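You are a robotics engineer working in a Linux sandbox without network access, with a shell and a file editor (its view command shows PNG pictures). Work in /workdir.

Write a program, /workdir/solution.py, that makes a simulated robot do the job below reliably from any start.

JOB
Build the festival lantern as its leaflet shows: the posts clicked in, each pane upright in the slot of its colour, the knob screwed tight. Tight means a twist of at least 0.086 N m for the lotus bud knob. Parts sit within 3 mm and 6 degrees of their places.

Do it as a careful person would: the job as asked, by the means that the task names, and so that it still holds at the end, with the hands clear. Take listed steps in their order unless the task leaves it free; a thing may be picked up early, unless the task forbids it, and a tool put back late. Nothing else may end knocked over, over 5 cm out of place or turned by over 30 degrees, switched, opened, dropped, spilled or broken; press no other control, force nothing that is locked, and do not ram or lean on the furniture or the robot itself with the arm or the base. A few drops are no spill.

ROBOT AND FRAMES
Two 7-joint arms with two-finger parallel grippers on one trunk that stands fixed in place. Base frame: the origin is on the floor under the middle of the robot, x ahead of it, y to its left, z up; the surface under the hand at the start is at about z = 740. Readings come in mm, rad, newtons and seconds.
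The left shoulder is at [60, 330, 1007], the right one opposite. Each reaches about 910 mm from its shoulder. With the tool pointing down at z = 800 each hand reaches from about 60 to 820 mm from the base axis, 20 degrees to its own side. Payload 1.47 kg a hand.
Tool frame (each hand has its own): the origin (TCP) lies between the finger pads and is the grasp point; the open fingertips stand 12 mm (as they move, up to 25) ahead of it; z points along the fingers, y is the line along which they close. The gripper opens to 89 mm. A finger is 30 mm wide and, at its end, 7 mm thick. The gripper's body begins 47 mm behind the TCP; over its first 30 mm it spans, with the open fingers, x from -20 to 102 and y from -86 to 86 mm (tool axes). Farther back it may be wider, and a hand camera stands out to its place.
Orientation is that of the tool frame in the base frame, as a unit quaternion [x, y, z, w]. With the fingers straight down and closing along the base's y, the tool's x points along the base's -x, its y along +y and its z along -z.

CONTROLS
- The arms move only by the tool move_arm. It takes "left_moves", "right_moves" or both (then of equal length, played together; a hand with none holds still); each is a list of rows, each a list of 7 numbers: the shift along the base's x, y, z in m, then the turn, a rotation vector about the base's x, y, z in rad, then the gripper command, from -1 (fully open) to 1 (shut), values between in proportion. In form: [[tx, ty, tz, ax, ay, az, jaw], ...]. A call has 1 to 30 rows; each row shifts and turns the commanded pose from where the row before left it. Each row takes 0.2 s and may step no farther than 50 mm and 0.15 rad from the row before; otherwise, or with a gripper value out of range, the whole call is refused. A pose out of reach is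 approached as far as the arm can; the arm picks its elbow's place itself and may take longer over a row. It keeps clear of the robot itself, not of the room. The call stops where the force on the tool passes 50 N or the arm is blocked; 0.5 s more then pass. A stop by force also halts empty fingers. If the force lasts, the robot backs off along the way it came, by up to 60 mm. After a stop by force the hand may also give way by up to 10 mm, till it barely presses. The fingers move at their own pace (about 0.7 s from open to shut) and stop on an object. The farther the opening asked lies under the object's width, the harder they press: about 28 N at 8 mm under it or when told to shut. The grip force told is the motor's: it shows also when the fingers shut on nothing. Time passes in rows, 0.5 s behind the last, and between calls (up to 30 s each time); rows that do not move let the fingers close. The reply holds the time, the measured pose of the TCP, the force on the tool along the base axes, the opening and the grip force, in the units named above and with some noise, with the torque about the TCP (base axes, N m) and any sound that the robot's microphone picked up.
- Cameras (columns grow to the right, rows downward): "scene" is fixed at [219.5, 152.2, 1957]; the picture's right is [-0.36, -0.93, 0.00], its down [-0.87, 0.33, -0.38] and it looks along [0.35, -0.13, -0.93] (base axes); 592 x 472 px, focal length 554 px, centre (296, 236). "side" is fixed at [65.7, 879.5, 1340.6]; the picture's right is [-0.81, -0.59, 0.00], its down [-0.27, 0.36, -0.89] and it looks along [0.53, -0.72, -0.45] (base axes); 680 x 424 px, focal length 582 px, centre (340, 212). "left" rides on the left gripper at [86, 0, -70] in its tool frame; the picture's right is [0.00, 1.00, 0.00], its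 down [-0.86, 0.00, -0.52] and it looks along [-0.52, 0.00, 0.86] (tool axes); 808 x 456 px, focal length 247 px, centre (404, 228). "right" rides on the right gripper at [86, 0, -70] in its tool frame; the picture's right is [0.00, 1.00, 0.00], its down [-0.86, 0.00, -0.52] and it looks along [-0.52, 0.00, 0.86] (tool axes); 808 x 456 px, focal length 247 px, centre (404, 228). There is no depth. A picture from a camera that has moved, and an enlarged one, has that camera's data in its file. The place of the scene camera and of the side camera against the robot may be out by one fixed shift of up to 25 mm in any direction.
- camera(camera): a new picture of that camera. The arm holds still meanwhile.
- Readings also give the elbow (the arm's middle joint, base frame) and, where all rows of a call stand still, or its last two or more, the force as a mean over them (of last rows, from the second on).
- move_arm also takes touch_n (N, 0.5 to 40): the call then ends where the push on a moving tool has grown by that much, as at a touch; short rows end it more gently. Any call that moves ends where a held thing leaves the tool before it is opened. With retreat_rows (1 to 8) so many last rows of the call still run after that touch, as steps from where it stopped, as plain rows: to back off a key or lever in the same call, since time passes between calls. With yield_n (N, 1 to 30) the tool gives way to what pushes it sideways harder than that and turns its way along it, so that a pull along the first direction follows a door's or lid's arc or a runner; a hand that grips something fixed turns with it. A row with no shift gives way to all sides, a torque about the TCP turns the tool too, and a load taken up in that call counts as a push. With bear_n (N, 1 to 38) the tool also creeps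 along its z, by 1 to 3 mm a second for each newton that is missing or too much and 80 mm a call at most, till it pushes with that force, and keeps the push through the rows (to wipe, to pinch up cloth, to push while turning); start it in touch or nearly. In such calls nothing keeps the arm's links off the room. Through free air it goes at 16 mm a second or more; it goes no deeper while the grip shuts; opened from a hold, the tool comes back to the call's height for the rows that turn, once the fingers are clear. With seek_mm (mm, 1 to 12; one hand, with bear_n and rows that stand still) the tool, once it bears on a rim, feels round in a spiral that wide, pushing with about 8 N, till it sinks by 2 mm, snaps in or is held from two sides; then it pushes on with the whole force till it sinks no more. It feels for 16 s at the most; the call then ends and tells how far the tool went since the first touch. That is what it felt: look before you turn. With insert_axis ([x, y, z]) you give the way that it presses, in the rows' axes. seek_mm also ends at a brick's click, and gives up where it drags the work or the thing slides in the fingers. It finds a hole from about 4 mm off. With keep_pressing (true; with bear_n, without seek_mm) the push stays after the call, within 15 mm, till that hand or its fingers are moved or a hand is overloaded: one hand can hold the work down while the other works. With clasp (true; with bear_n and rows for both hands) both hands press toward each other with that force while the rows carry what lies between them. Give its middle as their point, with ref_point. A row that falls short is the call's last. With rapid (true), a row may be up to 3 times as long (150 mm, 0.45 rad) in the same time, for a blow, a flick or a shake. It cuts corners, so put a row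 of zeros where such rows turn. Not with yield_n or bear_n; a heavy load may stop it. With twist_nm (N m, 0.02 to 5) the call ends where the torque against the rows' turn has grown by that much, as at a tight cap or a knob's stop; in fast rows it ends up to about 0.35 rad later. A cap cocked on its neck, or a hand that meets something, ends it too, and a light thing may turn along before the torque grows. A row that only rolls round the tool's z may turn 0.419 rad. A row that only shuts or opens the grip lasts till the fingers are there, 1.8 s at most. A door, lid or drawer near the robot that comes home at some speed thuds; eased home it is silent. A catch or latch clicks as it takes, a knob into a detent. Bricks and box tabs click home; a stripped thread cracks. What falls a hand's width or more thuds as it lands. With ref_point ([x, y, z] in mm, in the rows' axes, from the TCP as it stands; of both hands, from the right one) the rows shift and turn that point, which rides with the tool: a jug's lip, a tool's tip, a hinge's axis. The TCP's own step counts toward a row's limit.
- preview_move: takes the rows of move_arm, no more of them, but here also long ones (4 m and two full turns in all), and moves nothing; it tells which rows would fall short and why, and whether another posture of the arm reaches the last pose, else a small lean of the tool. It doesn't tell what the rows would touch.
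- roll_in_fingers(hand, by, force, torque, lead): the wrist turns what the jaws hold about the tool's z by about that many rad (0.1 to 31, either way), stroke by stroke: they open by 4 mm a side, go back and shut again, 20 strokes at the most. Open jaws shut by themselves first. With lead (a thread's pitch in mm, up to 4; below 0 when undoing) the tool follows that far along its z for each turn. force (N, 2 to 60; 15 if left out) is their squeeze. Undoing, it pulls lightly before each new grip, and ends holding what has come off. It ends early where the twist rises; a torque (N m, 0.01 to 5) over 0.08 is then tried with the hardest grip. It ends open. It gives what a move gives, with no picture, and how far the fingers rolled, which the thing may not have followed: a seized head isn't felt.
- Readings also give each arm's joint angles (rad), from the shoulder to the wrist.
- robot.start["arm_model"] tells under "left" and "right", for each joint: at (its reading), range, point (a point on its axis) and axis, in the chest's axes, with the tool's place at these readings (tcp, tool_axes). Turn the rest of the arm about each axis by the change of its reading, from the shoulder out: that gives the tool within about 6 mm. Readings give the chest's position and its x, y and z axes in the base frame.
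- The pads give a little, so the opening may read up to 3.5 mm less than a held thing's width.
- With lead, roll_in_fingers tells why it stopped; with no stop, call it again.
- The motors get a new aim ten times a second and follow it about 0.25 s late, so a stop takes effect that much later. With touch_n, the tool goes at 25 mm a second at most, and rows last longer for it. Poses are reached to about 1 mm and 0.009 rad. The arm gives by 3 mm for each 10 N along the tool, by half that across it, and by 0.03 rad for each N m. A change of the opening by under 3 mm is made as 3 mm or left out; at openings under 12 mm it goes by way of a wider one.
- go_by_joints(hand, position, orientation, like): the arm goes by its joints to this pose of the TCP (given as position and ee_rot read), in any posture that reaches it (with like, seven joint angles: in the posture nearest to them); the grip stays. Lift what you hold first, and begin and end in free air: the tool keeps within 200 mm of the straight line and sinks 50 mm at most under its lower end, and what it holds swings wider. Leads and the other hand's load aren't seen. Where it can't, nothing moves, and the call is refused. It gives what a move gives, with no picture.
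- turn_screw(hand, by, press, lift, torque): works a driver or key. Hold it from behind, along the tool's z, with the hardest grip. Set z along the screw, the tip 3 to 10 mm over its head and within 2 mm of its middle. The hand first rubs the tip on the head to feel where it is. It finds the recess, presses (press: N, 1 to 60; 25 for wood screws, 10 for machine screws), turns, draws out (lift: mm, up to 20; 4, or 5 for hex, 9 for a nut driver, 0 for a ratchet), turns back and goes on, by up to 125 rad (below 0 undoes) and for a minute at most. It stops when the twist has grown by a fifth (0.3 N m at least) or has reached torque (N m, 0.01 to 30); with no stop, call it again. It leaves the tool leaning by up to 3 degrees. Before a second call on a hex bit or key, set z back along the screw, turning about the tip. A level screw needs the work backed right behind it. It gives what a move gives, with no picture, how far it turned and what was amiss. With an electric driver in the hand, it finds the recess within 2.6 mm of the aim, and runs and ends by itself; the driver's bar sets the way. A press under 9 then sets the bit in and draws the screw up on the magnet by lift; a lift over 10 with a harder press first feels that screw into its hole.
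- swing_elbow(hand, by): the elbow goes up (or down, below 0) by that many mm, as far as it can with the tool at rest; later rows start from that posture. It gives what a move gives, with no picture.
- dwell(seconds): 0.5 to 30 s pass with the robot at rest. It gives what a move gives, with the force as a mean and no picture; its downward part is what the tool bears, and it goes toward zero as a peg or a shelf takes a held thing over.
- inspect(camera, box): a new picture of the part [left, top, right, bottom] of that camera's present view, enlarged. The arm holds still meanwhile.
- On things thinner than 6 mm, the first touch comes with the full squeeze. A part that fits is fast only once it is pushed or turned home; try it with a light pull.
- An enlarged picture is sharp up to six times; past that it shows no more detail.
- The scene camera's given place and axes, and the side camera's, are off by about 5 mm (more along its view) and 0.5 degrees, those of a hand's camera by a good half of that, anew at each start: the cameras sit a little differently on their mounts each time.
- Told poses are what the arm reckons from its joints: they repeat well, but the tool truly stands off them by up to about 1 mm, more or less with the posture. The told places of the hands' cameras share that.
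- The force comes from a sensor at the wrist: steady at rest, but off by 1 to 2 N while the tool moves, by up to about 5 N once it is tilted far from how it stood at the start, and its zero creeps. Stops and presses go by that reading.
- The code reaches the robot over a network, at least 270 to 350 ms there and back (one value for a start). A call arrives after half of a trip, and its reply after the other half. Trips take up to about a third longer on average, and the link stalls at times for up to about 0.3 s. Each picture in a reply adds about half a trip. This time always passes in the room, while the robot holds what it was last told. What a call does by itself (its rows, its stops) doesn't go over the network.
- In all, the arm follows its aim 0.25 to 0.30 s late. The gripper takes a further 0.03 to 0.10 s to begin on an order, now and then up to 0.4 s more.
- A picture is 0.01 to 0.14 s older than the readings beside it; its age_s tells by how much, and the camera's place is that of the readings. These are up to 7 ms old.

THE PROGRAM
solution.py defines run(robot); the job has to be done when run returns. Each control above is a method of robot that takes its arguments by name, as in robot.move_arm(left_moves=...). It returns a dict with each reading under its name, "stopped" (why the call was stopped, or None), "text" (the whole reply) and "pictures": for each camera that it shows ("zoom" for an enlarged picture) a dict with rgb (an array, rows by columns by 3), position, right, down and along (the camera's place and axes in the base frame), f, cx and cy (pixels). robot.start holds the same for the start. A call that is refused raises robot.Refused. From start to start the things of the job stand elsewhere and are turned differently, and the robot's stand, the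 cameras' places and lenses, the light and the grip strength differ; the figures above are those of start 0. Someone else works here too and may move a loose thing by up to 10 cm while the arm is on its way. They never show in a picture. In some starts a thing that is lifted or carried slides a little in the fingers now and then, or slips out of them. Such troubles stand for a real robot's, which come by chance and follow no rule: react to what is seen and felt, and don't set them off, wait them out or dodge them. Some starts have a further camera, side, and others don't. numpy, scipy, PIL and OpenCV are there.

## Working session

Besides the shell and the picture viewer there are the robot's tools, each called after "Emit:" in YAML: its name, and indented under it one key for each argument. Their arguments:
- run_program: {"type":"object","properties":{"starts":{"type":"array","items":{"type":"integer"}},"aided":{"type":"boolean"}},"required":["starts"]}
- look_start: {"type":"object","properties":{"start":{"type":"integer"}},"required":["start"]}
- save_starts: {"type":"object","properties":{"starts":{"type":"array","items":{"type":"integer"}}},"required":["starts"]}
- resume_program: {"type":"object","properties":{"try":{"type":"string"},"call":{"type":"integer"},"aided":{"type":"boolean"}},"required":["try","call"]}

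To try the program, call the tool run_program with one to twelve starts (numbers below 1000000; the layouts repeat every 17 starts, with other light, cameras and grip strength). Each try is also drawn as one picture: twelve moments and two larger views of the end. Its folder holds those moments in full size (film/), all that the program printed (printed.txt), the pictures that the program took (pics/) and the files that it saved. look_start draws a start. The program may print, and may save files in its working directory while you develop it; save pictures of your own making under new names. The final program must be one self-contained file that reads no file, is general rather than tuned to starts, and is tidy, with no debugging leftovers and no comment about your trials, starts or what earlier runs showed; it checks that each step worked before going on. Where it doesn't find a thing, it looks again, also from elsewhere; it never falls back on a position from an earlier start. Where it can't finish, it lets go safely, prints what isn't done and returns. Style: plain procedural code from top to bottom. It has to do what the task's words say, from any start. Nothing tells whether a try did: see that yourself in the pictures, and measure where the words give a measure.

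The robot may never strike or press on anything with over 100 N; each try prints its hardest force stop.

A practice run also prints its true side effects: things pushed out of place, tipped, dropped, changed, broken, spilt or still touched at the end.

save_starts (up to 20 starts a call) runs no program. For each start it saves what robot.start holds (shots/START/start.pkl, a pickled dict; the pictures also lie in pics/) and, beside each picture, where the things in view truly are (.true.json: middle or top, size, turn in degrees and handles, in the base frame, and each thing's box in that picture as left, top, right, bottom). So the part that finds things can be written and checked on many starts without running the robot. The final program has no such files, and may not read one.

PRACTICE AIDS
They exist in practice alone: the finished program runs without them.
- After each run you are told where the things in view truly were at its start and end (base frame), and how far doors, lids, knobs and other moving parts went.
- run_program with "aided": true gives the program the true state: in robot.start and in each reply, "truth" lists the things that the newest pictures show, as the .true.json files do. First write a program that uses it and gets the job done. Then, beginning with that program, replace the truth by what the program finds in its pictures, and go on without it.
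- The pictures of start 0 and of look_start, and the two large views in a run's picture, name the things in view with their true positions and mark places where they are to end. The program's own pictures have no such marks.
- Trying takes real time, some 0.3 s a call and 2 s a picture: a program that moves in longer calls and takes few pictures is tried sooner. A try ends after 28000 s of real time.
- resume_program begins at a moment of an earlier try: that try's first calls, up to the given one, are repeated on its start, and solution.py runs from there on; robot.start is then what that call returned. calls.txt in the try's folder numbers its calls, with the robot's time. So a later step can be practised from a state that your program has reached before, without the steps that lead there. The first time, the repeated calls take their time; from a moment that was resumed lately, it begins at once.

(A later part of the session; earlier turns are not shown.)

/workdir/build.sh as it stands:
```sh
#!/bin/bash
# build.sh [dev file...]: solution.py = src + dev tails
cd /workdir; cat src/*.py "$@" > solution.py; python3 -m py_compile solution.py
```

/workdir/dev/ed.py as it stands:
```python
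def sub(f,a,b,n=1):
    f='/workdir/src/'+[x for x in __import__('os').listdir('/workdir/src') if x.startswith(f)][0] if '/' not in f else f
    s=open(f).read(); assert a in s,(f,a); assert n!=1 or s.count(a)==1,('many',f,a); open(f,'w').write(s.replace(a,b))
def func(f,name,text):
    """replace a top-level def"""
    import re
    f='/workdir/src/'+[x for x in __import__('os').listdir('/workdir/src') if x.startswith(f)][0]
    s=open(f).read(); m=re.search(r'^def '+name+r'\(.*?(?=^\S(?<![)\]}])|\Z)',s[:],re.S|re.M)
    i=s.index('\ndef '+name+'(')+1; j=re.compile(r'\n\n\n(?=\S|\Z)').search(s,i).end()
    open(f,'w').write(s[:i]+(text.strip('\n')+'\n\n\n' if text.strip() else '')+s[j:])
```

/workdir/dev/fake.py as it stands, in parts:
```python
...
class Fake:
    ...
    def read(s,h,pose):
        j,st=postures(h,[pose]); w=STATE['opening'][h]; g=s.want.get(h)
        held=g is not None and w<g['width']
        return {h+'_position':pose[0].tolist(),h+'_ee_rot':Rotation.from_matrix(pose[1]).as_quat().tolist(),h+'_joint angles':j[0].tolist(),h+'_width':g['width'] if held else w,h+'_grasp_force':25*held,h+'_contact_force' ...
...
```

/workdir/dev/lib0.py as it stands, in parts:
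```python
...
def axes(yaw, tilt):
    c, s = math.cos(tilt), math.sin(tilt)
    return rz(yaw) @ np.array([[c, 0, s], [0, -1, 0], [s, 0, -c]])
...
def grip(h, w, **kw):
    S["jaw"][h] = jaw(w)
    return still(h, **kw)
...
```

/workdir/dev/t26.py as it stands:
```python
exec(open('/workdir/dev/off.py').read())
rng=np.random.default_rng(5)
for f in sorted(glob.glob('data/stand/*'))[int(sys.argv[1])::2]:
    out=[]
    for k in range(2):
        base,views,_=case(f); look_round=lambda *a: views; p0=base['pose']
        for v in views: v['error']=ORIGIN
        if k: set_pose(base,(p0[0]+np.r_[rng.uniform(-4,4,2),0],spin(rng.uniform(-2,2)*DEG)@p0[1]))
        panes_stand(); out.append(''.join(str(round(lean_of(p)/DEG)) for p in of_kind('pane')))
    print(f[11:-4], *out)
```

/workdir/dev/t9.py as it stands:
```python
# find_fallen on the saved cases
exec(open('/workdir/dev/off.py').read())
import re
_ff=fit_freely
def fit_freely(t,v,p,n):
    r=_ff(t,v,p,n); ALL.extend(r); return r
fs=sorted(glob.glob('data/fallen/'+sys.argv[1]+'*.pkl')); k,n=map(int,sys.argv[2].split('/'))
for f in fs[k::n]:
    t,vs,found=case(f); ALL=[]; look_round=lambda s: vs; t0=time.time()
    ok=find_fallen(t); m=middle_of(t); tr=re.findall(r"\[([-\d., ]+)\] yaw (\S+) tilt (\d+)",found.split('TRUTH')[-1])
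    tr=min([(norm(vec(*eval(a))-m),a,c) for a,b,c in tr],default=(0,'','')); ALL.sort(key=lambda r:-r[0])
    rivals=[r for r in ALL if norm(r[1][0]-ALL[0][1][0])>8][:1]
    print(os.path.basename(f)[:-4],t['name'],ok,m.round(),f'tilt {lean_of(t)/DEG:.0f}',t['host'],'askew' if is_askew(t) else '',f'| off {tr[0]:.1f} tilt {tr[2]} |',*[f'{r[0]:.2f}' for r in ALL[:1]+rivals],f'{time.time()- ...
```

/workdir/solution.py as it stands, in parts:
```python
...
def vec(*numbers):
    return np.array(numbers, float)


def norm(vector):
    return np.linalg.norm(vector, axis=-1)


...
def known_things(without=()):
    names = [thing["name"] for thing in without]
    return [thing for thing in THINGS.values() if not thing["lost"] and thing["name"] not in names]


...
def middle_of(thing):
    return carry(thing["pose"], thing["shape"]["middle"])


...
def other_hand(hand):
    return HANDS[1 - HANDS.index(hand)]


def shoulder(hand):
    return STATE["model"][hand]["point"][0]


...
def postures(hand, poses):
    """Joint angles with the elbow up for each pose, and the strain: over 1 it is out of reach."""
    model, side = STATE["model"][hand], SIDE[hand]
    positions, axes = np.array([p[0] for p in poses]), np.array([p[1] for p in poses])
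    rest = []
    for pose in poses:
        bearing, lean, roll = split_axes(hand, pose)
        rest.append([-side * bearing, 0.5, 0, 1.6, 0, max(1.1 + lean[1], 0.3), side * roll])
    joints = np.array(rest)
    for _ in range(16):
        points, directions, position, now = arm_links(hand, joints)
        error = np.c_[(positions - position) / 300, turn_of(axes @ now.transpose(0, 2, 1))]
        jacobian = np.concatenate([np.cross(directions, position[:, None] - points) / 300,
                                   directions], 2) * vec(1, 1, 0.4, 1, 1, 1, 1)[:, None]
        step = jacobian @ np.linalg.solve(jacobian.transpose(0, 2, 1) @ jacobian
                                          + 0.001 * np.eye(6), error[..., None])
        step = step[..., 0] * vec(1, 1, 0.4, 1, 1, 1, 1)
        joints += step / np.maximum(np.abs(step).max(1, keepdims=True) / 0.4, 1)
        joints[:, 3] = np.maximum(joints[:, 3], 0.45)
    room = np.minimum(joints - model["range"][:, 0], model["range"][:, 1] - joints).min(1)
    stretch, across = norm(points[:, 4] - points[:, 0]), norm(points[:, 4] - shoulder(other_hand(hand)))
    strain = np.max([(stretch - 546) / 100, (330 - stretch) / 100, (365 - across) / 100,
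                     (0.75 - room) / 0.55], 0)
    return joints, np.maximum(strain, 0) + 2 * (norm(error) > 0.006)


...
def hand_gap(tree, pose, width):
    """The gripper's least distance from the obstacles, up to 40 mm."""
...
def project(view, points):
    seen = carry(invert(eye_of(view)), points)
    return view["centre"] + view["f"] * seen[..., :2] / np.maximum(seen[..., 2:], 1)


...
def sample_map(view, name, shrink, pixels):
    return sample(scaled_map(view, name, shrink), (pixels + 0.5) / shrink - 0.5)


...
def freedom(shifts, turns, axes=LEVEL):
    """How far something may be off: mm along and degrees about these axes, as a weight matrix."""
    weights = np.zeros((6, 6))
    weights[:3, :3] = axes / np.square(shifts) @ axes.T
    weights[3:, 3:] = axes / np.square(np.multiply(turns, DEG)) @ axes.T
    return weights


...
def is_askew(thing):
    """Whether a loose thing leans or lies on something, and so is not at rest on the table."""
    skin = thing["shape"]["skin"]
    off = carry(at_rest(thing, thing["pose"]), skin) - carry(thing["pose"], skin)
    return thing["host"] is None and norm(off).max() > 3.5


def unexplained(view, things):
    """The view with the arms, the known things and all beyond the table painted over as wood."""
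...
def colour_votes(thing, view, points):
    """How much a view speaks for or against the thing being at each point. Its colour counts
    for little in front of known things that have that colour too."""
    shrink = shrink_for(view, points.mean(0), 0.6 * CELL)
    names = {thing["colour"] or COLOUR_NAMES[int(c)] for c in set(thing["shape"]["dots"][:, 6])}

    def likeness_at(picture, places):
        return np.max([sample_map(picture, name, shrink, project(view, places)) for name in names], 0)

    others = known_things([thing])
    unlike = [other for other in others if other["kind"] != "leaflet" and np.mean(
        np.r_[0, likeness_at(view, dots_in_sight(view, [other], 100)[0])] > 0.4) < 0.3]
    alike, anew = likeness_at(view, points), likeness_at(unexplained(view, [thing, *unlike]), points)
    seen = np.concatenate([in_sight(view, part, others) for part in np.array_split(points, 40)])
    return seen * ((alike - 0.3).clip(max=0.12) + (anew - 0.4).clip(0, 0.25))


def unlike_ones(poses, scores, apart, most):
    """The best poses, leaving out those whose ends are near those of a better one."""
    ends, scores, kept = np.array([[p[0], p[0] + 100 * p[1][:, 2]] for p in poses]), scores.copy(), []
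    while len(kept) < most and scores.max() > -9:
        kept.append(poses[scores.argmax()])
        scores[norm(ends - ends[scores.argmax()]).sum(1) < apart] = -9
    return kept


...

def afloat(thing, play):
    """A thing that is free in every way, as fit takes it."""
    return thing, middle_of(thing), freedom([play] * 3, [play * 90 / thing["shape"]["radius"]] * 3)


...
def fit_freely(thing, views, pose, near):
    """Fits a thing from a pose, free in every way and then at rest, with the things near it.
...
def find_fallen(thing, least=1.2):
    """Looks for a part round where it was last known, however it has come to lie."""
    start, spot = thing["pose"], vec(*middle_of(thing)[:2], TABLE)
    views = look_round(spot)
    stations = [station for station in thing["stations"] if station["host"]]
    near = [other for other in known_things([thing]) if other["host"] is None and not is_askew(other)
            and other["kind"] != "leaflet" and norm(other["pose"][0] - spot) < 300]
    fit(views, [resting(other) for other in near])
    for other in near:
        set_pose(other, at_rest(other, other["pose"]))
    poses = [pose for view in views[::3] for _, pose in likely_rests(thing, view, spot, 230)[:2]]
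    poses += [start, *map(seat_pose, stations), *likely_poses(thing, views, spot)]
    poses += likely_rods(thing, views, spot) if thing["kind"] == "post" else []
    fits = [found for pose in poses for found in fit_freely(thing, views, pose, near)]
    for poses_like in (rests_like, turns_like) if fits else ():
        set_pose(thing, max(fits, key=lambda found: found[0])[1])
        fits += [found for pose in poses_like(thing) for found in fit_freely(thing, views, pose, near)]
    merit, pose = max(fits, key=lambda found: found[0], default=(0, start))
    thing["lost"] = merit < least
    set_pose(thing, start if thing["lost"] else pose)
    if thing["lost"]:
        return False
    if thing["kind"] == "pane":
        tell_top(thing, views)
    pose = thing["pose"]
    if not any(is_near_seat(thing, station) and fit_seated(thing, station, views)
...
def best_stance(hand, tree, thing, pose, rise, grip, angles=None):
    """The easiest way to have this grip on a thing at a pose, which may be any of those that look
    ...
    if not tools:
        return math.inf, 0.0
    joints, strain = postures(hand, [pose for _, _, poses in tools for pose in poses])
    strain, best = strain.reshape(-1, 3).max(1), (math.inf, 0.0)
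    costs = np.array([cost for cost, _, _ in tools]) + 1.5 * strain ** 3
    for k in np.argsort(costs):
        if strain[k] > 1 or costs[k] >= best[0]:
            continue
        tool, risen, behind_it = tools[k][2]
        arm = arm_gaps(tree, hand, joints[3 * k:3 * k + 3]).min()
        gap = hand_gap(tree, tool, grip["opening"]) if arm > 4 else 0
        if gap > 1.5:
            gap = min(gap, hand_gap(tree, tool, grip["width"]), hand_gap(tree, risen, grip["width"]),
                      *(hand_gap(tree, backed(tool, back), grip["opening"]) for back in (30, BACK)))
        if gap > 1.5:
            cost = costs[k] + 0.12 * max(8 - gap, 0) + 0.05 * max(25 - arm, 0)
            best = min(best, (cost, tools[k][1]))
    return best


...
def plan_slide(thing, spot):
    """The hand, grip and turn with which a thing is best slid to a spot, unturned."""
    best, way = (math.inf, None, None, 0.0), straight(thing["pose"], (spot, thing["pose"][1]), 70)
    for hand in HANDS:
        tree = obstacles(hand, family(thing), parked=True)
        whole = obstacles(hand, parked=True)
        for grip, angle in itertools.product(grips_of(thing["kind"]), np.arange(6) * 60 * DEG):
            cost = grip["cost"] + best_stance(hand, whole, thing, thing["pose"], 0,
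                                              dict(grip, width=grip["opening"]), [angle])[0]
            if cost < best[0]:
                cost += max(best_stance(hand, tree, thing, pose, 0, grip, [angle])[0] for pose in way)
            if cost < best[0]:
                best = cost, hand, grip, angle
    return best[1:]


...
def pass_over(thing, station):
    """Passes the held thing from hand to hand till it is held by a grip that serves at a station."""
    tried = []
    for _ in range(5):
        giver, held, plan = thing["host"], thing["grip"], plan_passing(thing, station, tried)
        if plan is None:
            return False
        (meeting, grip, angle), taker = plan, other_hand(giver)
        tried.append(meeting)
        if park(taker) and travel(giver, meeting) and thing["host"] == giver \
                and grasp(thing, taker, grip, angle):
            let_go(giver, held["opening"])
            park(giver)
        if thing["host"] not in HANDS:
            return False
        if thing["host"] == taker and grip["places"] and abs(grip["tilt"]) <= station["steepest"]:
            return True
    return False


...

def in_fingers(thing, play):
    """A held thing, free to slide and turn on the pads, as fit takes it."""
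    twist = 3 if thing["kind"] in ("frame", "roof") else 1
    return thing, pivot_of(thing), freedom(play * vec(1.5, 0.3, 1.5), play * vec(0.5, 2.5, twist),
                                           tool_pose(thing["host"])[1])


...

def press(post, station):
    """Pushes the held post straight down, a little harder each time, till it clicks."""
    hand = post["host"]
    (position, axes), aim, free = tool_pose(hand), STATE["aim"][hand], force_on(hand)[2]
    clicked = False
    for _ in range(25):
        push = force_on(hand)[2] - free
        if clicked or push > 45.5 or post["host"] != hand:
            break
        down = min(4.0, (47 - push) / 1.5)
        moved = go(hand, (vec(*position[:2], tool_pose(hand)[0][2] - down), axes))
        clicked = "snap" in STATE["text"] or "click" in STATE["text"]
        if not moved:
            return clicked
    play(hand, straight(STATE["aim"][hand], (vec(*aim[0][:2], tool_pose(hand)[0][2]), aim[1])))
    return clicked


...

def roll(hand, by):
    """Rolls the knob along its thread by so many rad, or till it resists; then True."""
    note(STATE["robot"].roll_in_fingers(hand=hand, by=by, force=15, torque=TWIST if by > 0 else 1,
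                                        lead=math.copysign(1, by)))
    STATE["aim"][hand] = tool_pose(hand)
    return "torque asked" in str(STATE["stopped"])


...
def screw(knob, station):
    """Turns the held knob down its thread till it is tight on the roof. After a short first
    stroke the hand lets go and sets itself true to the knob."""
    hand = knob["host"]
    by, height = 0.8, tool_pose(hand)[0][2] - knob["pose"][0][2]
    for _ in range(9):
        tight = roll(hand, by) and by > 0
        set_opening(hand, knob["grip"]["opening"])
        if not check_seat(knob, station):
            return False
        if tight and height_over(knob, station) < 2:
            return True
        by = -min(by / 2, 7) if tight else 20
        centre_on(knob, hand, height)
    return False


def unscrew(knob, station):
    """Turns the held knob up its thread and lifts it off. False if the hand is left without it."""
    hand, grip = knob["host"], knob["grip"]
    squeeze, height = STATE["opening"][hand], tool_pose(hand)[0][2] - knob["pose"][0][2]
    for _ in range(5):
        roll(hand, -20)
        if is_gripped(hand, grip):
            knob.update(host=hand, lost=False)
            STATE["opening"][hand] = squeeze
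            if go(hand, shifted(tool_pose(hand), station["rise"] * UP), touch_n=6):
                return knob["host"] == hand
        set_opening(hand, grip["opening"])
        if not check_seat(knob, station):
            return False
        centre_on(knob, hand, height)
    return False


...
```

```bash
cd /workdir && cat > /tmp/e.py <<'E'
exec(open('/workdir/dev/ed.py').read())
sub('30','''    stretch, across = norm(points[:, 4] - points[:, 0]), norm(points[:, 4] - shoulder(other_hand(hand)))
''','''    stretch = norm(points[:, 4] - points[:, 0])
    across = norm(points[:, 4] - shoulder(other_hand(hand)))
''')
sub('57','''        return np.max([sample_map(picture, name, shrink, project(view, places)) for name in names], 0)
''','''        pixels = project(view, places)
        return np.max([sample_map(picture, name, shrink, pixels) for name in names], axis=0)
''')
sub('57','''    alike, anew = likeness_at(view, points), likeness_at(unexplained(view, [thing, *unlike]), points)
''','''    alike = likeness_at(view, points)
    anew = likeness_at(unexplained(view, [thing, *unlike]), points)
''')
sub('57','''    ends, scores, kept = np.array([[p[0], p[0] + 100 * p[1][:, 2]] for p in poses]), scores.copy(), []
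''','''    ends = np.array([[position, position + 100 * axes[:, 2]] for position, axes in poses])
    scores, kept = scores.copy(), []
''')
sub('57','''    near = [other for other in known_things([thing]) if other["host"] is None and not is_askew(other)
            and other["kind"] != "leaflet" and norm(other["pose"][0] - spot) < 300]
''','''    near = [other for other in known_things([thing])
            if other["host"] is None and not is_askew(other) and other["kind"] != "leaflet"
            and norm(other["pose"][0] - spot) < 300]
''')
sub('57','''        fits += [found for pose in poses_like(thing) for found in fit_freely(thing, views, pose, near)]
''','''        for pose in poses_like(thing):
            fits += fit_freely(thing, views, pose, near)
''')
sub('57','''def afloat(thing, play):
    """A thing that is free in every way, as fit takes it."""
    return thing, middle_of(thing), freedom([play] * 3, [play * 90 / thing["shape"]["radius"]] * 3)
''','''def afloat(thing, reach):
    """A thing that is free in every way, as fit takes it."""
    swing = reach * 90 / thing["shape"]["radius"]
    return thing, middle_of(thing), freedom([reach] * 3, [swing] * 3)
''')
sub('70','''            gap = min(gap, hand_gap(tree, tool, grip["width"]), hand_gap(tree, risen, grip["width"]),
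''','''            gap = min(gap, *(hand_gap(tree, shut, grip["width"]) for shut in (tool, risen)),
''')
sub('70','tool, risen, behind_it = tools[k][2]','tool, risen, _ = tools[k][2]')
sub('70','''                cost += max(best_stance(hand, tree, thing, pose, 0, grip, [angle])[0] for pose in way)
''','''                cost += max(best_stance(hand, tree, thing, pose, 0, grip, [angle])[0]
                            for pose in way)
''')
sub('80','"""Passes the held thing from hand to hand till it is held by a grip that serves at a station."""','"""Passes the held thing from hand to hand till it is in a grip that serves at a station."""')
sub('80','''def in_fingers(thing, play):''','''def in_fingers(thing, give):''')
sub('80','''freedom(play * vec(1.5, 0.3, 1.5), play * vec(0.5, 2.5, twist),''','''freedom(give * vec(1.5, 0.3, 1.5), give * vec(0.5, 2.5, twist),''')
sub('80','def press(post, station):','def press(post, _station):')
sub('80','def roll(hand, by):','def turn_knob(hand, by):')
sub('80','tight = roll(hand, by)','tight = turn_knob(hand, by)')
sub('80','        roll(hand, -20)','        turn_knob(hand, -20)')
E
python3 /tmp/e.py; ./build.sh; awk 'length>100 {print FILENAME":"FNR}' src/*.py; grep -n "\broll(" src/*.py; grep -n "#" solution.py | grep -v -- "-----" | cut -c1-130; python3 - <<'E'
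import re
s=open('/workdir/solution.py').read()
print(len(s.split('\n')), 'triple blanks', len(re.findall(r'\n\n\n\n',s)), 'def w/o 2 blanks', re.findall(r'[^\n]\n\ndef (\w+)',re.sub(r'# -----.*\n\n','\n\n',s)), 'sections', re.findall(r'(\n+)# -----+ (.*)',s), repr(s[-20:]))
E
```

```text
src/40_vision.py:306:    farthest = np.r_[farthest, (farthest + np.roll(farthest, 1, 0)) / 2]
24:SITE = np.array([510.0, 0.0, TABLE])   # where both hands reach all round the lantern
25:TWIST = 0.13   # N m; safely over the 0.086 that counts as tight
28:STATE = {}    # the robot, its latest readings, its aims and the cameras' corrections
29:THINGS = {}   # every thing on the table by name
117:# Each colour is a stretch of log(red / green), log(green / blue), from dull to strong.
129:PLATE = 18.0        # the base's top face
130:POST_RING = 80.0    # the posts' distance from the middle
131:SLOT_RING = 69.3    # the slots' distance from the middle
1367:CELL = 5.0   # the side of the cells in which a fallen thing is sought
1977:BACK = 65.0   # how far behind its grip the hand waits and looks
1979:# Where round parts are held: the width there, the height, the lowest that the fingers may come,
1980:# how deep and how far aside the part lies on the pads, a cost, and the tilts of the tool.
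1991:# Where a fallen part may be pinched aslant: the width there, the axis of that width (None for a
1992:# round part), the corners of a box of such places, and the most slant in degrees.
1998:# The tilts at which the knob is taken where it lies; the first and last can stand it up.
3159 triple blanks 0 def w/o 2 blanks [] sections [('\n\n\n', 'vectors and poses'), ('\n\n\n', 'the shapes of the things'), ('\n\n\n', 'the things'), ('\n\n\n', "the arms' reach and bulk"), ('\n\n\n', 'pictures'), ('\n\n\n', 'what a camera can see'), ('\n\n\n', 'colours and edges'), ('\n\n\n', 'fitting shapes to pictures'), ('\n\n\n', 'finding things'), ('\n\n\n', 'the survey'), ('\n\n\n', 'finding what has fallen'), ('\n\n\n', 'moving'), ('\n\n\n', 'choosing grips'), ('\n\n\n', 'taking things'), ('\n\n\n', 'watching a joint'), ('\n\n\n', 'joining things'), ('\n\n\n', 'the job')] 'and what follows.")\n'
```

```bash
cd /workdir && export OMP_NUM_THREADS=1 OPENBLAS_NUM_THREADS=1; (python3 dev/fake.py '[3]' 1 2>&1 | tail -3) & (python3 dev/t26.py 0 | head -3; ls data/fallen | head -2; timeout 200 python3 dev/t9.py $(ls data/fallen | head -1 | cut -c1-12) 0/4 2>&1 | tail -3 | cut -c1-200); wait; ./build.sh; cp solution.py /tmp/solution_v14.py; md5sum solution.py; du -sh runs; rm -rf runs/030*/pics runs/031_start{10,11,13,14,5,8}/pics
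```

```text
3 27s sim505 OK [480. -40.] knobL60 lampR35 drumR35 baseL45 poL0 poL0 poL0 poL0 poL0 poL0 paR0 paR0 paR0 paR0 paR0 paR0 frameL0 roofR0 knobR0
031_start10_0 000000 000000
031_start13_0 000000 000000
031_start3_0 700000 700000
026_start0_215.pkl
026_start0_346.pkl
026_start0_215 post 1 True [590.  46. 767.] tilt 71 None askew | off 1.9 tilt 71 | 1.61 1.46 52s
eedb9f4093a22852d87d6228b14f77bc  solution.py
8.8G	runs
```

Emit:
run_program:
  starts: [43,44,45,46,47,48,49,50,51,52,53,54]

```text
start 43: the program ran to its end; ended at 1891 s after 921 calls; force stops 0; side effects: none; picture: runs/037_start43/film.png
truly, at the start (base frame, mm): lantern base middle [604.0, -55.0, 756.0], turned -8.0 degrees; lantern lamp middle [844.0, 42.0, 790.0], turned -91.0 degrees; shadow drum middle [770.0, 174.0, 768.0], turned -73.0 degrees; carp pane middle [651.0, -272.0, 805.0], turned -74.0 degrees; star pane middle [752.0, -243.0, 805.0], turned -74.0 degrees; lotus pane middle [583.0, -292.0, 805.0], turned -74.0 degrees; moon pane middle [684.0, -263.0, 805.0], turned -74.0 degrees; hare pane middle [617.0, -282.0, 805.0], turned -74.0 degrees; drum pane middle [718.0, -253.0, 805.0], turned -74.0 degrees; top frame middle [611.0, 343.0, 772.0], turned -132.0 degrees; lantern roof middle [756.0, -492.0, 762.0], turned -1.0 degrees; lantern post middle [607.0, 157.0, 813.0], turned -88.0 degrees; lantern post middle [647.0, 159.0, 813.0], turned -88.0 degrees; lantern post middle [687.0, 160.0, 813.0], turned -88.0 degrees; lantern post middle [609.0, 117.0, 813.0], turned -88.0 degrees; lantern post middle [649.0, 119.0, 813.0], turned -88.0 degrees
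truly, at the end (base frame, mm): lantern base middle [494.0, -43.0, 756.0], turned -11.0 degrees; lantern lamp middle [494.0, -44.0, 808.0], turned -110.0 degrees; shadow drum middle [494.0, -44.0, 822.0], turned -98.0 degrees; carp pane middle [480.0, -110.0, 817.0], turned -11.0 degrees; star pane middle [546.0, -88.0, 817.0], turned 49.0 degrees; lotus pane middle [560.0, -21.0, 817.0], turned 109.0 degrees; moon pane middle [508.0, 25.0, 817.0], turned -11.0 degrees; hare pane middle [442.0, 3.0, 817.0], turned 48.0 degrees; drum pane middle [429.0, -65.0, 817.0], turned 109.0 degrees; top frame middle [494.0, -43.0, 914.0], turned 169.0 degrees; lantern roof middle [494.0, -44.0, 914.0], turned 50.0 degrees; lantern post middle [572.0, -58.0, 826.0], turned -83.0 degrees; lantern post middle [547.0, 17.0, 826.0], turned -90.0 degrees; lantern post middle [468.0, 33.0, 826.0], turned -71.0 degrees; lantern post middle [520.0, -119.0, 826.0], turned -104.0 degrees; lantern post middle [441.0, -103.0, 826.0], turned -120.0 degrees
The lantern is built.

start 44: the program ran to its end; ended at 1706 s after 822 calls; force stops 0; side effects: none; picture: runs/037_start44/film.png
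truly, at the start (base frame, mm): lantern base middle [665.0, -5.0, 756.0], turned 177.0 degrees; lantern lamp middle [866.0, -84.0, 790.0], turned -45.0 degrees; shadow drum middle [836.0, 60.0, 768.0], turned 105.0 degrees; carp pane middle [636.0, -167.0, 805.0], turned -96.0 degrees; star pane middle [740.0, -178.0, 805.0], turned -96.0 degrees; lotus pane middle [567.0, -159.0, 805.0], turned -96.0 degrees; moon pane middle [671.0, -170.0, 805.0], turned -96.0 degrees; hare pane middle [601.0, -163.0, 805.0], turned -96.0 degrees; drum pane middle [706.0, -174.0, 805.0], turned -96.0 degrees; top frame middle [672.0, 392.0, 772.0], turned 22.0 degrees; lantern roof middle [585.0, -373.0, 762.0], turned -47.0 degrees; lantern post middle [550.0, 204.0, 813.0], turned -95.0 degrees; lantern post middle [590.0, 200.0, 813.0], turned -95.0 degrees; lantern post middle [629.0, 197.0, 813.0], turned -95.0 degrees; lantern post middle [546.0, 164.0, 813.0], turned -95.0 degrees; lantern post middle [586.0, 161.0, 813.0], turned -95.0 degrees
truly, at the end (base frame, mm): lantern base middle [468.0, 3.0, 756.0], turned 180.0 degrees; lantern lamp middle [469.0, 3.0, 808.0], turned -2.0 degrees; shadow drum middle [469.0, 4.0, 822.0], turned 117.0 degrees; carp pane middle [468.0, 72.0, 817.0], turned 179.0 degrees; star pane middle [409.0, 39.0, 817.0], turned -120.0 degrees; lotus pane middle [408.0, -31.0, 817.0], turned -60.0 degrees; moon pane middle [468.0, -66.0, 817.0], turned 179.0 degrees; hare pane middle [528.0, -32.0, 817.0], turned -121.0 degrees; drum pane middle [529.0, 37.0, 817.0], turned -60.0 degrees; top frame middle [468.0, 3.0, 914.0], turned 0.0 degrees; lantern roof middle [469.0, 3.0, 914.0], turned 1.0 degrees; lantern post middle [508.0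, -67.0, 826.0], turned -91.0 degrees; lantern post middle [428.0, -66.0, 826.0], turned -95.0 degrees; lantern post middle [388.0, 3.0, 826.0], turned -79.0 degrees; lantern post middle [548.0, 2.0, 826.0], turned -105.0 degrees; lantern post middle [509.0, 72.0, 826.0], turned -106.0 degrees
The lantern is built.

start 45: the program ran to its end; ended at 1852 s after 898 calls; force stops 0; side effects: none; picture: runs/037_start45/film.png
truly, at the start (base frame, mm): lantern base middle [662.0, -20.0, 756.0], turned -8.0 degrees; lantern lamp middle [911.0, -120.0, 790.0], turned 43.0 degrees; shadow drum middle [856.0, 19.0, 768.0], turned 179.0 degrees; carp pane middle [670.0, -231.0, 805.0], turned -92.0 degrees; star pane middle [775.0, -233.0, 805.0], turned -92.0 degrees; lotus pane middle [600.0, -229.0, 805.0], turned -92.0 degrees; moon pane middle [705.0, -231.0, 805.0], turned -92.0 degrees; hare pane middle [635.0, -230.0, 805.0], turned -92.0 degrees; drum pane middle [740.0, -232.0, 805.0], turned -92.0 degrees; top frame middle [587.0, 479.0, 772.0], turned 135.0 degrees; lantern roof middle [863.0, -407.0, 762.0], turned 165.0 degrees; lantern post middle [657.0, 244.0, 813.0], turned -98.0 degrees; lantern post middle [696.0, 239.0, 813.0], turned -98.0 degrees; lantern post middle [736.0, 233.0, 813.0], turned -98.0 degrees; lantern post middle [652.0, 204.0, 813.0], turned -98.0 degrees; lantern post middle [691.0, 199.0, 813.0], turned -98.0 degrees
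truly, at the end (base frame, mm): lantern base middle [523.0, -4.0, 756.0], turned -12.0 degrees; lantern lamp middle [524.0, -4.0, 808.0], turned 37.0 degrees; shadow drum middle [523.0, -5.0, 822.0], turned 175.0 degrees; carp pane middle [510.0, -71.0, 817.0], turned 168.0 degrees; star pane middle [575.0, -50.0, 817.0], turned -132.0 degrees; lotus pane middle [589.0, 19.0, 817.0], turned -72.0 degrees; moon pane middle [537.0, 64.0, 817.0], turned 168.0 degrees; hare pane middle [471.0, 42.0, 817.0], turned -132.0 degrees; drum pane middle [457.0, -25.0, 817.0], turned -71.0 degrees; top frame middle [523.0, -4.0, 914.0], turned 109.0 degrees; lantern roof middle [523.0, -2.0, 914.0], turned -131.0 degrees; lantern post middle [602.0, -20.0, 826.0], turned -85.0 degrees; lantern post middle [576.0, 56.0, 826.0], turned -76.0 degrees; lantern post middle [498.0, 72.0, 826.0], turned -172.0 degrees; lantern post middle [548.0, -80.0, 826.0], turned -131.0 degrees; lantern post middle [470.0, -63.0, 826.0], turned -129.0 degrees
The lantern is built.

start 46: the program ran to its end; ended at 1932 s after 1008 calls; force stops 0; side effects: none; picture: runs/037_start46/film.png
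truly, at the start (base frame, mm): lantern base middle [637.0, -18.0, 756.0], turned -85.0 degrees; lantern lamp middle [788.0, 111.0, 790.0], turned -19.0 degrees; shadow drum middle [886.0, -172.0, 768.0], turned -4.0 degrees; carp pane middle [686.0, -206.0, 805.0], turned -102.0 degrees; star pane middle [789.0, -228.0, 805.0], turned -102.0 degrees; lotus pane middle [618.0, -191.0, 805.0], turned -102.0 degrees; moon pane middle [720.0, -213.0, 805.0], turned -102.0 degrees; hare pane middle [652.0, -198.0, 805.0], turned -102.0 degrees; drum pane middle [754.0, -220.0, 805.0], turned -102.0 degrees; top frame middle [677.0, 385.0, 772.0], turned -136.0 degrees; lantern roof middle [590.0, -405.0, 762.0], turned 76.0 degrees; lantern post middle [610.0, 206.0, 813.0], turned -93.0 degrees; lantern post middle [650.0, 204.0, 813.0], turned -93.0 degrees; lantern post middle [690.0, 202.0, 813.0], turned -93.0 degrees; lantern post middle [609.0, 166.0, 813.0], turned -93.0 degrees; lantern post middle [649.0, 164.0, 813.0], turned -93.0 degrees
truly, at the end (base frame, mm): lantern base middle [518.0, -4.0, 756.0], turned -87.0 degrees; lantern lamp middle [518.0, -5.0, 808.0], turned -78.0 degrees; shadow drum middle [518.0, -5.0, 822.0], turned 6.0 degrees; carp pane middle [448.0, -9.0, 817.0], turned -87.0 degrees; star pane middle [488.0, -66.0, 817.0], turned 153.0 degrees; lotus pane middle [557.0, -62.0, 817.0], turned -147.0 degrees; moon pane middle [587.0, -1.0, 817.0], turned -87.0 degrees; hare pane middle [549.0, 58.0, 817.0], turned 154.0 degrees; drum pane middle [479.0, 54.0, 817.0], turned -147.0 degrees; top frame middle [518.0, -4.0, 914.0], turned 154.0 degrees; lantern roof middle [517.0, -4.0, 914.0], turned 95.0 degrees; lantern post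 middle [589.0, -40.0, 826.0], turned -87.0 degrees; lantern post middle [585.0, 40.0, 826.0], turned -86.0 degrees; lantern post middle [513.0, 76.0, 826.0], turned -67.0 degrees; lantern post middle [522.0, -84.0, 826.0], turned -117.0 degrees; lantern post middle [451.0, -48.0, 826.0], turned -121.0 degrees
The lantern is built.

start 47: the program ran to its end; ended at 1757 s after 871 calls; force stops 0; side effects: none; picture: runs/037_start47/film.png
truly, at the start (base frame, mm): lantern base middle [615.0, 32.0, 756.0], turned -98.0 degrees; lantern lamp middle [772.0, 49.0, 790.0], turned 96.0 degrees; shadow drum middle [695.0, 319.0, 768.0], turned 74.0 degrees; carp pane middle [630.0, -192.0, 805.0], turned -91.0 degrees; star pane middle [735.0, -195.0, 805.0], turned -91.0 degrees; lotus pane middle [560.0, -191.0, 805.0], turned -91.0 degrees; moon pane middle [665.0, -193.0, 805.0], turned -91.0 degrees; hare pane middle [595.0, -191.0, 805.0], turned -91.0 degrees; drum pane middle [700.0, -194.0, 805.0], turned -91.0 degrees; top frame middle [630.0, 512.0, 772.0], turned -88.0 degrees; lantern roof middle [759.0, -370.0, 762.0], turned 160.0 degrees; lantern post middle [527.0, 233.0, 813.0], turned -89.0 degrees; lantern post middle [567.0, 233.0, 813.0], turned -89.0 degrees; lantern post middle [607.0, 234.0, 813.0], turned -89.0 degrees; lantern post middle [527.0, 193.0, 813.0], turned -89.0 degrees; lantern post middle [567.0, 193.0, 813.0], turned -89.0 degrees
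truly, at the end (base frame, mm): lantern base middle [513.0, -3.0, 756.0], turned -99.0 degrees; lantern lamp middle [513.0, -2.0, 808.0], turned 98.0 degrees; shadow drum middle [513.0, -3.0, 822.0], turned 37.0 degrees; carp pane middle [445.0, 8.0, 817.0], turned -98.0 degrees; star pane middle [469.0, -56.0, 817.0], turned 141.0 degrees; lotus pane middle [538.0, -67.0, 817.0], turned -159.0 degrees; moon pane middle [582.0, -14.0, 817.0], turned -98.0 degrees; hare pane middle [556.0, 51.0, 817.0], turned 141.0 degrees; drum pane middle [488.0, 62.0, 817.0], turned -159.0 degrees; top frame middle [513.0, -3.0, 914.0], turned -158.0 degrees; lantern roof middle [514.0, -3.0, 914.0], turned -159.0 degrees; lantern post middle [576.0, -53.0, 826.0], turned -90.0 degrees; lantern post middle [501.0, -82.0, 826.0], turned -106.0 degrees; lantern post middle [439.0, -32.0, 826.0], turned -83.0 degrees; lantern post middle [588.0, 26.0, 826.0], turned -113.0 degrees; lantern post middle [526.0, 76.0, 826.0], turned -99.0 degrees
The lantern is built.

start 48: the program ran to its end; ended at 2017 s after 993 calls; force stops 0; side effects: none; picture: runs/037_start48/film.png
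truly, at the start (base frame, mm): lantern base middle [671.0, 50.0, 756.0], turned -95.0 degrees; lantern lamp middle [500.0, 223.0, 790.0], turned -8.0 degrees; shadow drum middle [458.0, 92.0, 768.0], turned -29.0 degrees; carp pane middle [708.0, -159.0, 805.0], turned -102.0 degrees; star pane middle [810.0, -180.0, 805.0], turned -102.0 degrees; lotus pane middle [639.0, -144.0, 805.0], turned -102.0 degrees; moon pane middle [742.0, -166.0, 805.0], turned -102.0 degrees; hare pane middle [673.0, -151.0, 805.0], turned -102.0 degrees; drum pane middle [776.0, -173.0, 805.0], turned -102.0 degrees; top frame middle [651.0, 404.0, 772.0], turned 143.0 degrees; lantern roof middle [643.0, -374.0, 762.0], turned 9.0 degrees; lantern post middle [563.0, 243.0, 813.0], turned -86.0 degrees; lantern post middle [603.0, 246.0, 813.0], turned -86.0 degrees; lantern post middle [643.0, 248.0, 813.0], turned -86.0 degrees; lantern post middle [566.0, 203.0, 813.0], turned -86.0 degrees; lantern post middle [605.0, 206.0, 813.0], turned -86.0 degrees
truly, at the end (base frame, mm): lantern base middle [513.0, -4.0, 756.0], turned -96.0 degrees; lantern lamp middle [513.0, -4.0, 808.0], turned -32.0 degrees; shadow drum middle [512.0, -4.0, 822.0], turned -54.0 degrees; carp pane middle [444.0, 4.0, 817.0], turned -96.0 degrees; star pane middle [473.0, -61.0, 817.0], turned 144.0 degrees; lotus pane middle [541.0, -67.0, 817.0], turned -156.0 degrees; moon pane middle [582.0, -10.0, 817.0], turned -96.0 degrees; hare pane middle [554.0, 53.0, 817.0], turned 144.0 degrees; drum pane middle [484.0, 59.0, 817.0], turned -156.0 degrees; top frame middle [513.0, -4.0, 914.0], turned 85.0 degrees; lantern roof middle [513.0, -4.0, 914.0], turned 25.0 degrees; lantern post middle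 [578.0, -51.0, 826.0], turned -85.0 degrees; lantern post middle [586.0, 29.0, 826.0], turned -89.0 degrees; lantern post middle [521.0, 76.0, 826.0], turned -66.0 degrees; lantern post middle [505.0, -83.0, 826.0], turned -119.0 degrees; lantern post middle [440.0, -36.0, 826.0], turned -119.0 degrees
The lantern is built.

start 49: the program ran to its end; ended at 1670 s after 824 calls; force stops 0; side effects: none; picture: runs/037_start49/film.png
truly, at the start (base frame, mm): lantern base middle [663.0, -8.0, 756.0], turned -101.0 degrees; lantern lamp middle [845.0, 60.0, 790.0], turned -122.0 degrees; shadow drum middle [464.0, 8.0, 768.0], turned -7.0 degrees; carp pane middle [637.0, -213.0, 805.0], turned -91.0 degrees; star pane middle [742.0, -215.0, 805.0], turned -91.0 degrees; lotus pane middle [567.0, -212.0, 805.0], turned -91.0 degrees; moon pane middle [672.0, -214.0, 805.0], turned -91.0 degrees; hare pane middle [602.0, -212.0, 805.0], turned -91.0 degrees; drum pane middle [707.0, -215.0, 805.0], turned -91.0 degrees; top frame middle [617.0, 380.0, 772.0], turned -172.0 degrees; lantern roof middle [588.0, -405.0, 762.0], turned 44.0 degrees; lantern post middle [613.0, 229.0, 813.0], turned -104.0 degrees; lantern post middle [651.0, 219.0, 813.0], turned -104.0 degrees; lantern post middle [690.0, 209.0, 813.0], turned -104.0 degrees; lantern post middle [603.0, 190.0, 813.0], turned -104.0 degrees; lantern post middle [641.0, 180.0, 813.0], turned -104.0 degrees
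truly, at the end (base frame, mm): lantern base middle [514.0, -4.0, 756.0], turned -101.0 degrees; lantern lamp middle [515.0, -3.0, 808.0], turned -169.0 degrees; shadow drum middle [514.0, -4.0, 822.0], turned -18.0 degrees; carp pane middle [446.0, 9.0, 817.0], turned -100.0 degrees; star pane middle [468.0, -56.0, 817.0], turned 139.0 degrees; lotus pane middle [538.0, -69.0, 817.0], turned -161.0 degrees; moon pane middle [583.0, -17.0, 817.0], turned -101.0 degrees; hare pane middle [560.0, 49.0, 817.0], turned 140.0 degrees; drum pane middle [491.0, 62.0, 817.0], turned -160.0 degrees; top frame middle [515.0, -4.0, 914.0], turned 139.0 degrees; lantern roof middle [514.0, -5.0, 914.0], turned 79.0 degrees; lantern post middle [590.0, 22.0, 826.0], turned -120.0 degrees; lantern post middle [530.0, 75.0, 826.0], turned -120.0 degrees; lantern post middle [454.0, 49.0, 826.0], turned -138.0 degrees; lantern post middle [575.0, -56.0, 826.0], turned -83.0 degrees; lantern post middle [499.0, -82.0, 826.0], turned -101.0 degrees
The lantern is built.

start 50: the program ran to its end; ended at 1755 s after 913 calls; force stops 0; side effects: none; picture: runs/037_start50/film.png
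truly, at the start (base frame, mm): lantern base middle [629.0, 53.0, 756.0], turned 104.0 degrees; lantern lamp middle [486.0, -114.0, 790.0], turned 105.0 degrees; shadow drum middle [847.0, 36.0, 768.0], turned 59.0 degrees; carp pane middle [673.0, -140.0, 805.0], turned -90.0 degrees; star pane middle [778.0, -140.0, 805.0], turned -90.0 degrees; lotus pane middle [603.0, -140.0, 805.0], turned -90.0 degrees; moon pane middle [708.0, -140.0, 805.0], turned -90.0 degrees; hare pane middle [638.0, -140.0, 805.0], turned -90.0 degrees; drum pane middle [743.0, -140.0, 805.0], turned -90.0 degrees; top frame middle [703.0, 442.0, 772.0], turned -61.0 degrees; lantern roof middle [587.0, -383.0, 762.0], turned -157.0 degrees; lantern post middle [623.0, 275.0, 813.0], turned -88.0 degrees; lantern post middle [663.0, 277.0, 813.0], turned -88.0 degrees; lantern post middle [703.0, 278.0, 813.0], turned -88.0 degrees; lantern post middle [625.0, 235.0, 813.0], turned -88.0 degrees; lantern post middle [665.0, 237.0, 813.0], turned -88.0 degrees
truly, at the end (base frame, mm): lantern base middle [490.0, 19.0, 756.0], turned 104.0 degrees; lantern lamp middle [489.0, 19.0, 808.0], turned 125.0 degrees; shadow drum middle [488.0, 18.0, 822.0], turned 43.0 degrees; carp pane middle [557.0, 36.0, 817.0], turned -76.0 degrees; star pane middle [509.0, 85.0, 817.0], turned 163.0 degrees; lotus pane middle [442.0, 69.0, 817.0], turned -137.0 degrees; moon pane middle [422.0, 3.0, 817.0], turned -76.0 degrees; hare pane middle [471.0, -48.0, 817.0], turned 163.0 degrees; drum pane middle [537.0, -32.0, 817.0], turned -137.0 degrees; top frame middle [490.0, 19.0, 914.0], turned -136.0 degrees; lantern roof middle [490.0, 18.0, 914.0], turned -134.0 degrees; lantern post middle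 [567.0, -4.0, 826.0], turned -89.0 degrees; lantern post middle [548.0, 74.0, 826.0], turned -78.0 degrees; lantern post middle [471.0, 97.0, 826.0], turned -61.0 degrees; lantern post middle [509.0, -59.0, 826.0], turned -111.0 degrees; lantern post middle [432.0, -36.0, 826.0], turned -125.0 degrees
The lantern is built.

start 51: the program ran to its end; ended at 2479 s after 1237 calls; force stops 1, the hardest at 50 N; side effects: none; picture: runs/037_start51/film.png
truly, at the start (base frame, mm): lantern base middle [665.0, -49.0, 756.0], turned -99.0 degrees; lantern lamp middle [495.0, -113.0, 790.0], turned -7.0 degrees; shadow drum middle [849.0, -13.0, 768.0], turned -159.0 degrees; carp pane middle [695.0, -237.0, 805.0], turned -85.0 degrees; star pane middle [800.0, -228.0, 805.0], turned -85.0 degrees; lotus pane middle [626.0, -243.0, 805.0], turned -85.0 degrees; moon pane middle [730.0, -234.0, 805.0], turned -85.0 degrees; hare pane middle [661.0, -240.0, 805.0], turned -85.0 degrees; drum pane middle [765.0, -231.0, 805.0], turned -85.0 degrees; top frame middle [579.0, 365.0, 772.0], turned 167.0 degrees; lantern roof middle [574.0, -524.0, 762.0], turned 31.0 degrees; lantern post middle [598.0, 175.0, 813.0], turned -79.0 degrees; lantern post middle [638.0, 183.0, 813.0], turned -79.0 degrees; lantern post middle [677.0, 191.0, 813.0], turned -79.0 degrees; lantern post middle [606.0, 136.0, 813.0], turned -79.0 degrees; lantern post middle [646.0, 144.0, 813.0], turned -79.0 degrees
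truly, at the end (base frame, mm): lantern base middle [498.0, -28.0, 756.0], turned -99.0 degrees; lantern lamp middle [498.0, -28.0, 808.0], turned -8.0 degrees; shadow drum middle [498.0, -29.0, 822.0], turned 180.0 degrees; carp pane middle [429.0, -18.0, 817.0], turned -99.0 degrees; star pane middle [454.0, -81.0, 817.0], turned 141.0 degrees; lotus pane middle [522.0, -93.0, 817.0], turned -159.0 degrees; moon pane middle [567.0, -40.0, 817.0], turned -99.0 degrees; hare pane middle [541.0, 26.0, 817.0], turned 141.0 degrees; drum pane middle [474.0, 37.0, 817.0], turned -159.0 degrees; top frame middle [499.0, -28.0, 914.0], turned 141.0 degrees; lantern roof middle [499.0, -29.0, 914.0], turned 82.0 degrees; lantern post middle [573.0, 1.0, 826.0], turned -167.0 degrees; lantern post middle [511.0, 51.0, 826.0], turned -65.0 degrees; lantern post middle [560.0, -78.0, 826.0], turned -92.0 degrees; lantern post middle [486.0, -107.0, 826.0], turned -102.0 degrees; lantern post middle [423.0, -57.0, 826.0], turned -102.0 degrees
The lantern is built.

start 52: the program ran to its end; ended at 1965 s after 1026 calls; force stops 0; side effects: none; picture: runs/037_start52/film.png
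truly, at the start (base frame, mm): lantern base middle [612.0, -111.0, 756.0], turned -78.0 degrees; lantern lamp middle [783.0, -28.0, 790.0], turned 53.0 degrees; shadow drum middle [887.0, -209.0, 768.0], turned 171.0 degrees; carp pane middle [664.0, -299.0, 805.0], turned -91.0 degrees; star pane middle [769.0, -300.0, 805.0], turned -91.0 degrees; lotus pane middle [594.0, -298.0, 805.0], turned -91.0 degrees; moon pane middle [699.0, -300.0, 805.0], turned -91.0 degrees; hare pane middle [629.0, -299.0, 805.0], turned -91.0 degrees; drum pane middle [734.0, -300.0, 805.0], turned -91.0 degrees; top frame middle [616.0, 284.0, 772.0], turned -106.0 degrees; lantern roof middle [674.0, -514.0, 762.0], turned 21.0 degrees; lantern post middle [593.0, 101.0, 813.0], turned -95.0 degrees; lantern post middle [633.0, 98.0, 813.0], turned -95.0 degrees; lantern post middle [673.0, 95.0, 813.0], turned -95.0 degrees; lantern post middle [590.0, 62.0, 813.0], turned -95.0 degrees; lantern post middle [629.0, 58.0, 813.0], turned -95.0 degrees
truly, at the end (base frame, mm): lantern base middle [461.0, -64.0, 756.0], turned -80.0 degrees; lantern lamp middle [461.0, -65.0, 808.0], turned 27.0 degrees; shadow drum middle [461.0, -65.0, 822.0], turned 161.0 degrees; carp pane middle [392.0, -76.0, 817.0], turned -80.0 degrees; star pane middle [438.0, -130.0, 817.0], turned 159.0 degrees; lotus pane middle [505.0, -118.0, 817.0], turned -140.0 degrees; moon pane middle [529.0, -53.0, 817.0], turned -80.0 degrees; hare pane middle [484.0, 1.0, 817.0], turned 160.0 degrees; drum pane middle [416.0, -11.0, 817.0], turned -141.0 degrees; top frame middle [461.0, -64.0, 914.0], turned -139.0 degrees; lantern roof middle [461.0, -64.0, 914.0], turned 102.0 degrees; lantern post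 middle [536.0, -92.0, 826.0], turned -99.0 degrees; lantern post middle [522.0, -13.0, 826.0], turned -88.0 degrees; lantern post middle [447.0, 14.0, 826.0], turned -79.0 degrees; lantern post middle [475.0, -143.0, 826.0], turned -102.0 degrees; lantern post middle [399.0, -116.0, 826.0], turned -129.0 degrees
The lantern is built.

start 53: the program ran to its end; ended at 1941 s after 922 calls; force stops 0; side effects: none; picture: runs/037_start53/film.png
truly, at the start (base frame, mm): lantern base middle [527.0, -4.0, 756.0], turned 175.0 degrees; lantern lamp middle [723.0, -84.0, 790.0], turned 30.0 degrees; shadow drum middle [851.0, -113.0, 768.0], turned -71.0 degrees; carp pane middle [643.0, -163.0, 805.0], turned -92.0 degrees; star pane middle [748.0, -167.0, 805.0], turned -92.0 degrees; lotus pane middle [573.0, -160.0, 805.0], turned -92.0 degrees; moon pane middle [678.0, -164.0, 805.0], turned -92.0 degrees; hare pane middle [608.0, -161.0, 805.0], turned -92.0 degrees; drum pane middle [713.0, -166.0, 805.0], turned -92.0 degrees; top frame middle [524.0, 340.0, 772.0], turned 171.0 degrees; lantern roof middle [635.0, -391.0, 762.0], turned -34.0 degrees; lantern post middle [610.0, 205.0, 813.0], turned -90.0 degrees; lantern post middle [650.0, 205.0, 813.0], turned -90.0 degrees; lantern post middle [690.0, 205.0, 813.0], turned -90.0 degrees; lantern post middle [610.0, 165.0, 813.0], turned -90.0 degrees; lantern post middle [650.0, 165.0, 813.0], turned -90.0 degrees
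truly, at the end (base frame, mm): lantern base middle [527.0, -4.0, 756.0], turned 175.0 degrees; lantern lamp middle [527.0, -3.0, 808.0], turned 36.0 degrees; shadow drum middle [527.0, -3.0, 822.0], turned -40.0 degrees; carp pane middle [533.0, 65.0, 817.0], turned 175.0 degrees; star pane middle [470.0, 35.0, 817.0], turned -126.0 degrees; lotus pane middle [464.0, -33.0, 817.0], turned -65.0 degrees; moon pane middle [521.0, -73.0, 817.0], turned 174.0 degrees; hare pane middle [583.0, -45.0, 817.0], turned -126.0 degrees; drum pane middle [590.0, 26.0, 817.0], turned -65.0 degrees; top frame middle [527.0, -4.0, 914.0], turned 115.0 degrees; lantern roof middle [527.0, -5.0, 914.0], turned -5.0 degrees; lantern post middle [561.0, -77.0, 826.0], turned -85.0 degrees; lantern post middle [481.0, -69.0, 826.0], turned -98.0 degrees; lantern post middle [447.0, 3.0, 826.0], turned -82.0 degrees; lantern post middle [607.0, -11.0, 826.0], turned -111.0 degrees; lantern post middle [573.0, 61.0, 826.0], turned -101.0 degrees
The lantern is built.

start 54: the program ran to its end; ended at 2077 s after 1005 calls; force stops 0; side effects: none; picture: runs/037_start54/film.png
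truly, at the start (base frame, mm): lantern base middle [620.0, -61.0, 756.0], turned 8.0 degrees; lantern lamp middle [856.0, -230.0, 790.0], turned 134.0 degrees; shadow drum middle [877.0, -326.0, 768.0], turned -79.0 degrees; carp pane middle [627.0, -233.0, 805.0], turned -93.0 degrees; star pane middle [731.0, -238.0, 805.0], turned -93.0 degrees; lotus pane middle [557.0, -230.0, 805.0], turned -93.0 degrees; moon pane middle [662.0, -234.0, 805.0], turned -93.0 degrees; hare pane middle [592.0, -231.0, 805.0], turned -93.0 degrees; drum pane middle [697.0, -236.0, 805.0], turned -93.0 degrees; top frame middle [646.0, 317.0, 772.0], turned -65.0 degrees; lantern roof middle [633.0, -424.0, 762.0], turned -14.0 degrees; lantern post middle [566.0, 158.0, 813.0], turned -91.0 degrees; lantern post middle [606.0, 157.0, 813.0], turned -91.0 degrees; lantern post middle [646.0, 156.0, 813.0], turned -91.0 degrees; lantern post middle [565.0, 118.0, 813.0], turned -91.0 degrees; lantern post middle [605.0, 117.0, 813.0], turned -91.0 degrees
truly, at the end (base frame, mm): lantern base middle [484.0, -44.0, 756.0], turned 8.0 degrees; lantern lamp middle [484.0, -44.0, 808.0], turned 117.0 degrees; shadow drum middle [483.0, -44.0, 822.0], turned -64.0 degrees; carp pane middle [493.0, -113.0, 817.0], turned -172.0 degrees; star pane middle [548.0, -71.0, 817.0], turned -112.0 degrees; lotus pane middle [537.0, -1.0, 817.0], turned 128.0 degrees; moon pane middle [474.0, 24.0, 817.0], turned -172.0 degrees; hare pane middle [420.0, -18.0, 817.0], turned -112.0 degrees; drum pane middle [429.0, -88.0, 817.0], turned 127.0 degrees; top frame middle [484.0, -44.0, 914.0], turned -111.0 degrees; lantern roof middle [483.0, -44.0, 914.0], turned 9.0 degrees; lantern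 post middle [533.0, -107.0, 826.0], turned -94.0 degrees; lantern post middle [453.0, -118.0, 826.0], turned -104.0 degrees; lantern post middle [404.0, -55.0, 826.0], turned -85.0 degrees; lantern post middle [563.0, -33.0, 826.0], turned -113.0 degrees; lantern post middle [514.0, 30.0, 826.0], turned -113.0 degrees
The lantern is built.
```

```bash
cd /workdir; cp solution.py data/solution_v14.py; ls runs/037_start51; head -c 600 runs/037_start51/calls.txt; grep -n -i "force on\|50 N\|passed\|blocked" runs/037_start51/calls.txt | grep -v "changed" | head -5 | cut -c1-250
```

```text
calls.txt
film
film.png
pics
printed.txt
solution.py
1 4.2 s go_by_joints
2 8.0 s go_by_joints
3 8.4 s camera
4 10.3 s inspect
5 11.3 s inspect
6 13.3 s inspect
7 14.7 s inspect
8 16.1 s inspect
9 17.9 s inspect
10 19.6 s inspect
11 21.8 s inspect
12 25.6 s inspect
13 28.7 s inspect
14 30.9 s camera
15 33.0 s inspect
16 34.1 s inspect
17 35.4 s inspect
18 43.2 s move_arm
19 43.5 s inspect
20 49.0 s move_arm
21 49.4 s inspect
22 54.9 s move_arm
23 55.2 s inspect
24 59.8 s move_arm
25 60.2 s inspect
26 67.6 s move_arm
27 73.9 s move_arm
28 74.2 s inspect
29 79.8 s move_arm
30 80.2 s inspect
31 85.6 s move_arm
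32 86.0 s inspect
33 90.5 s move_arm
3
```

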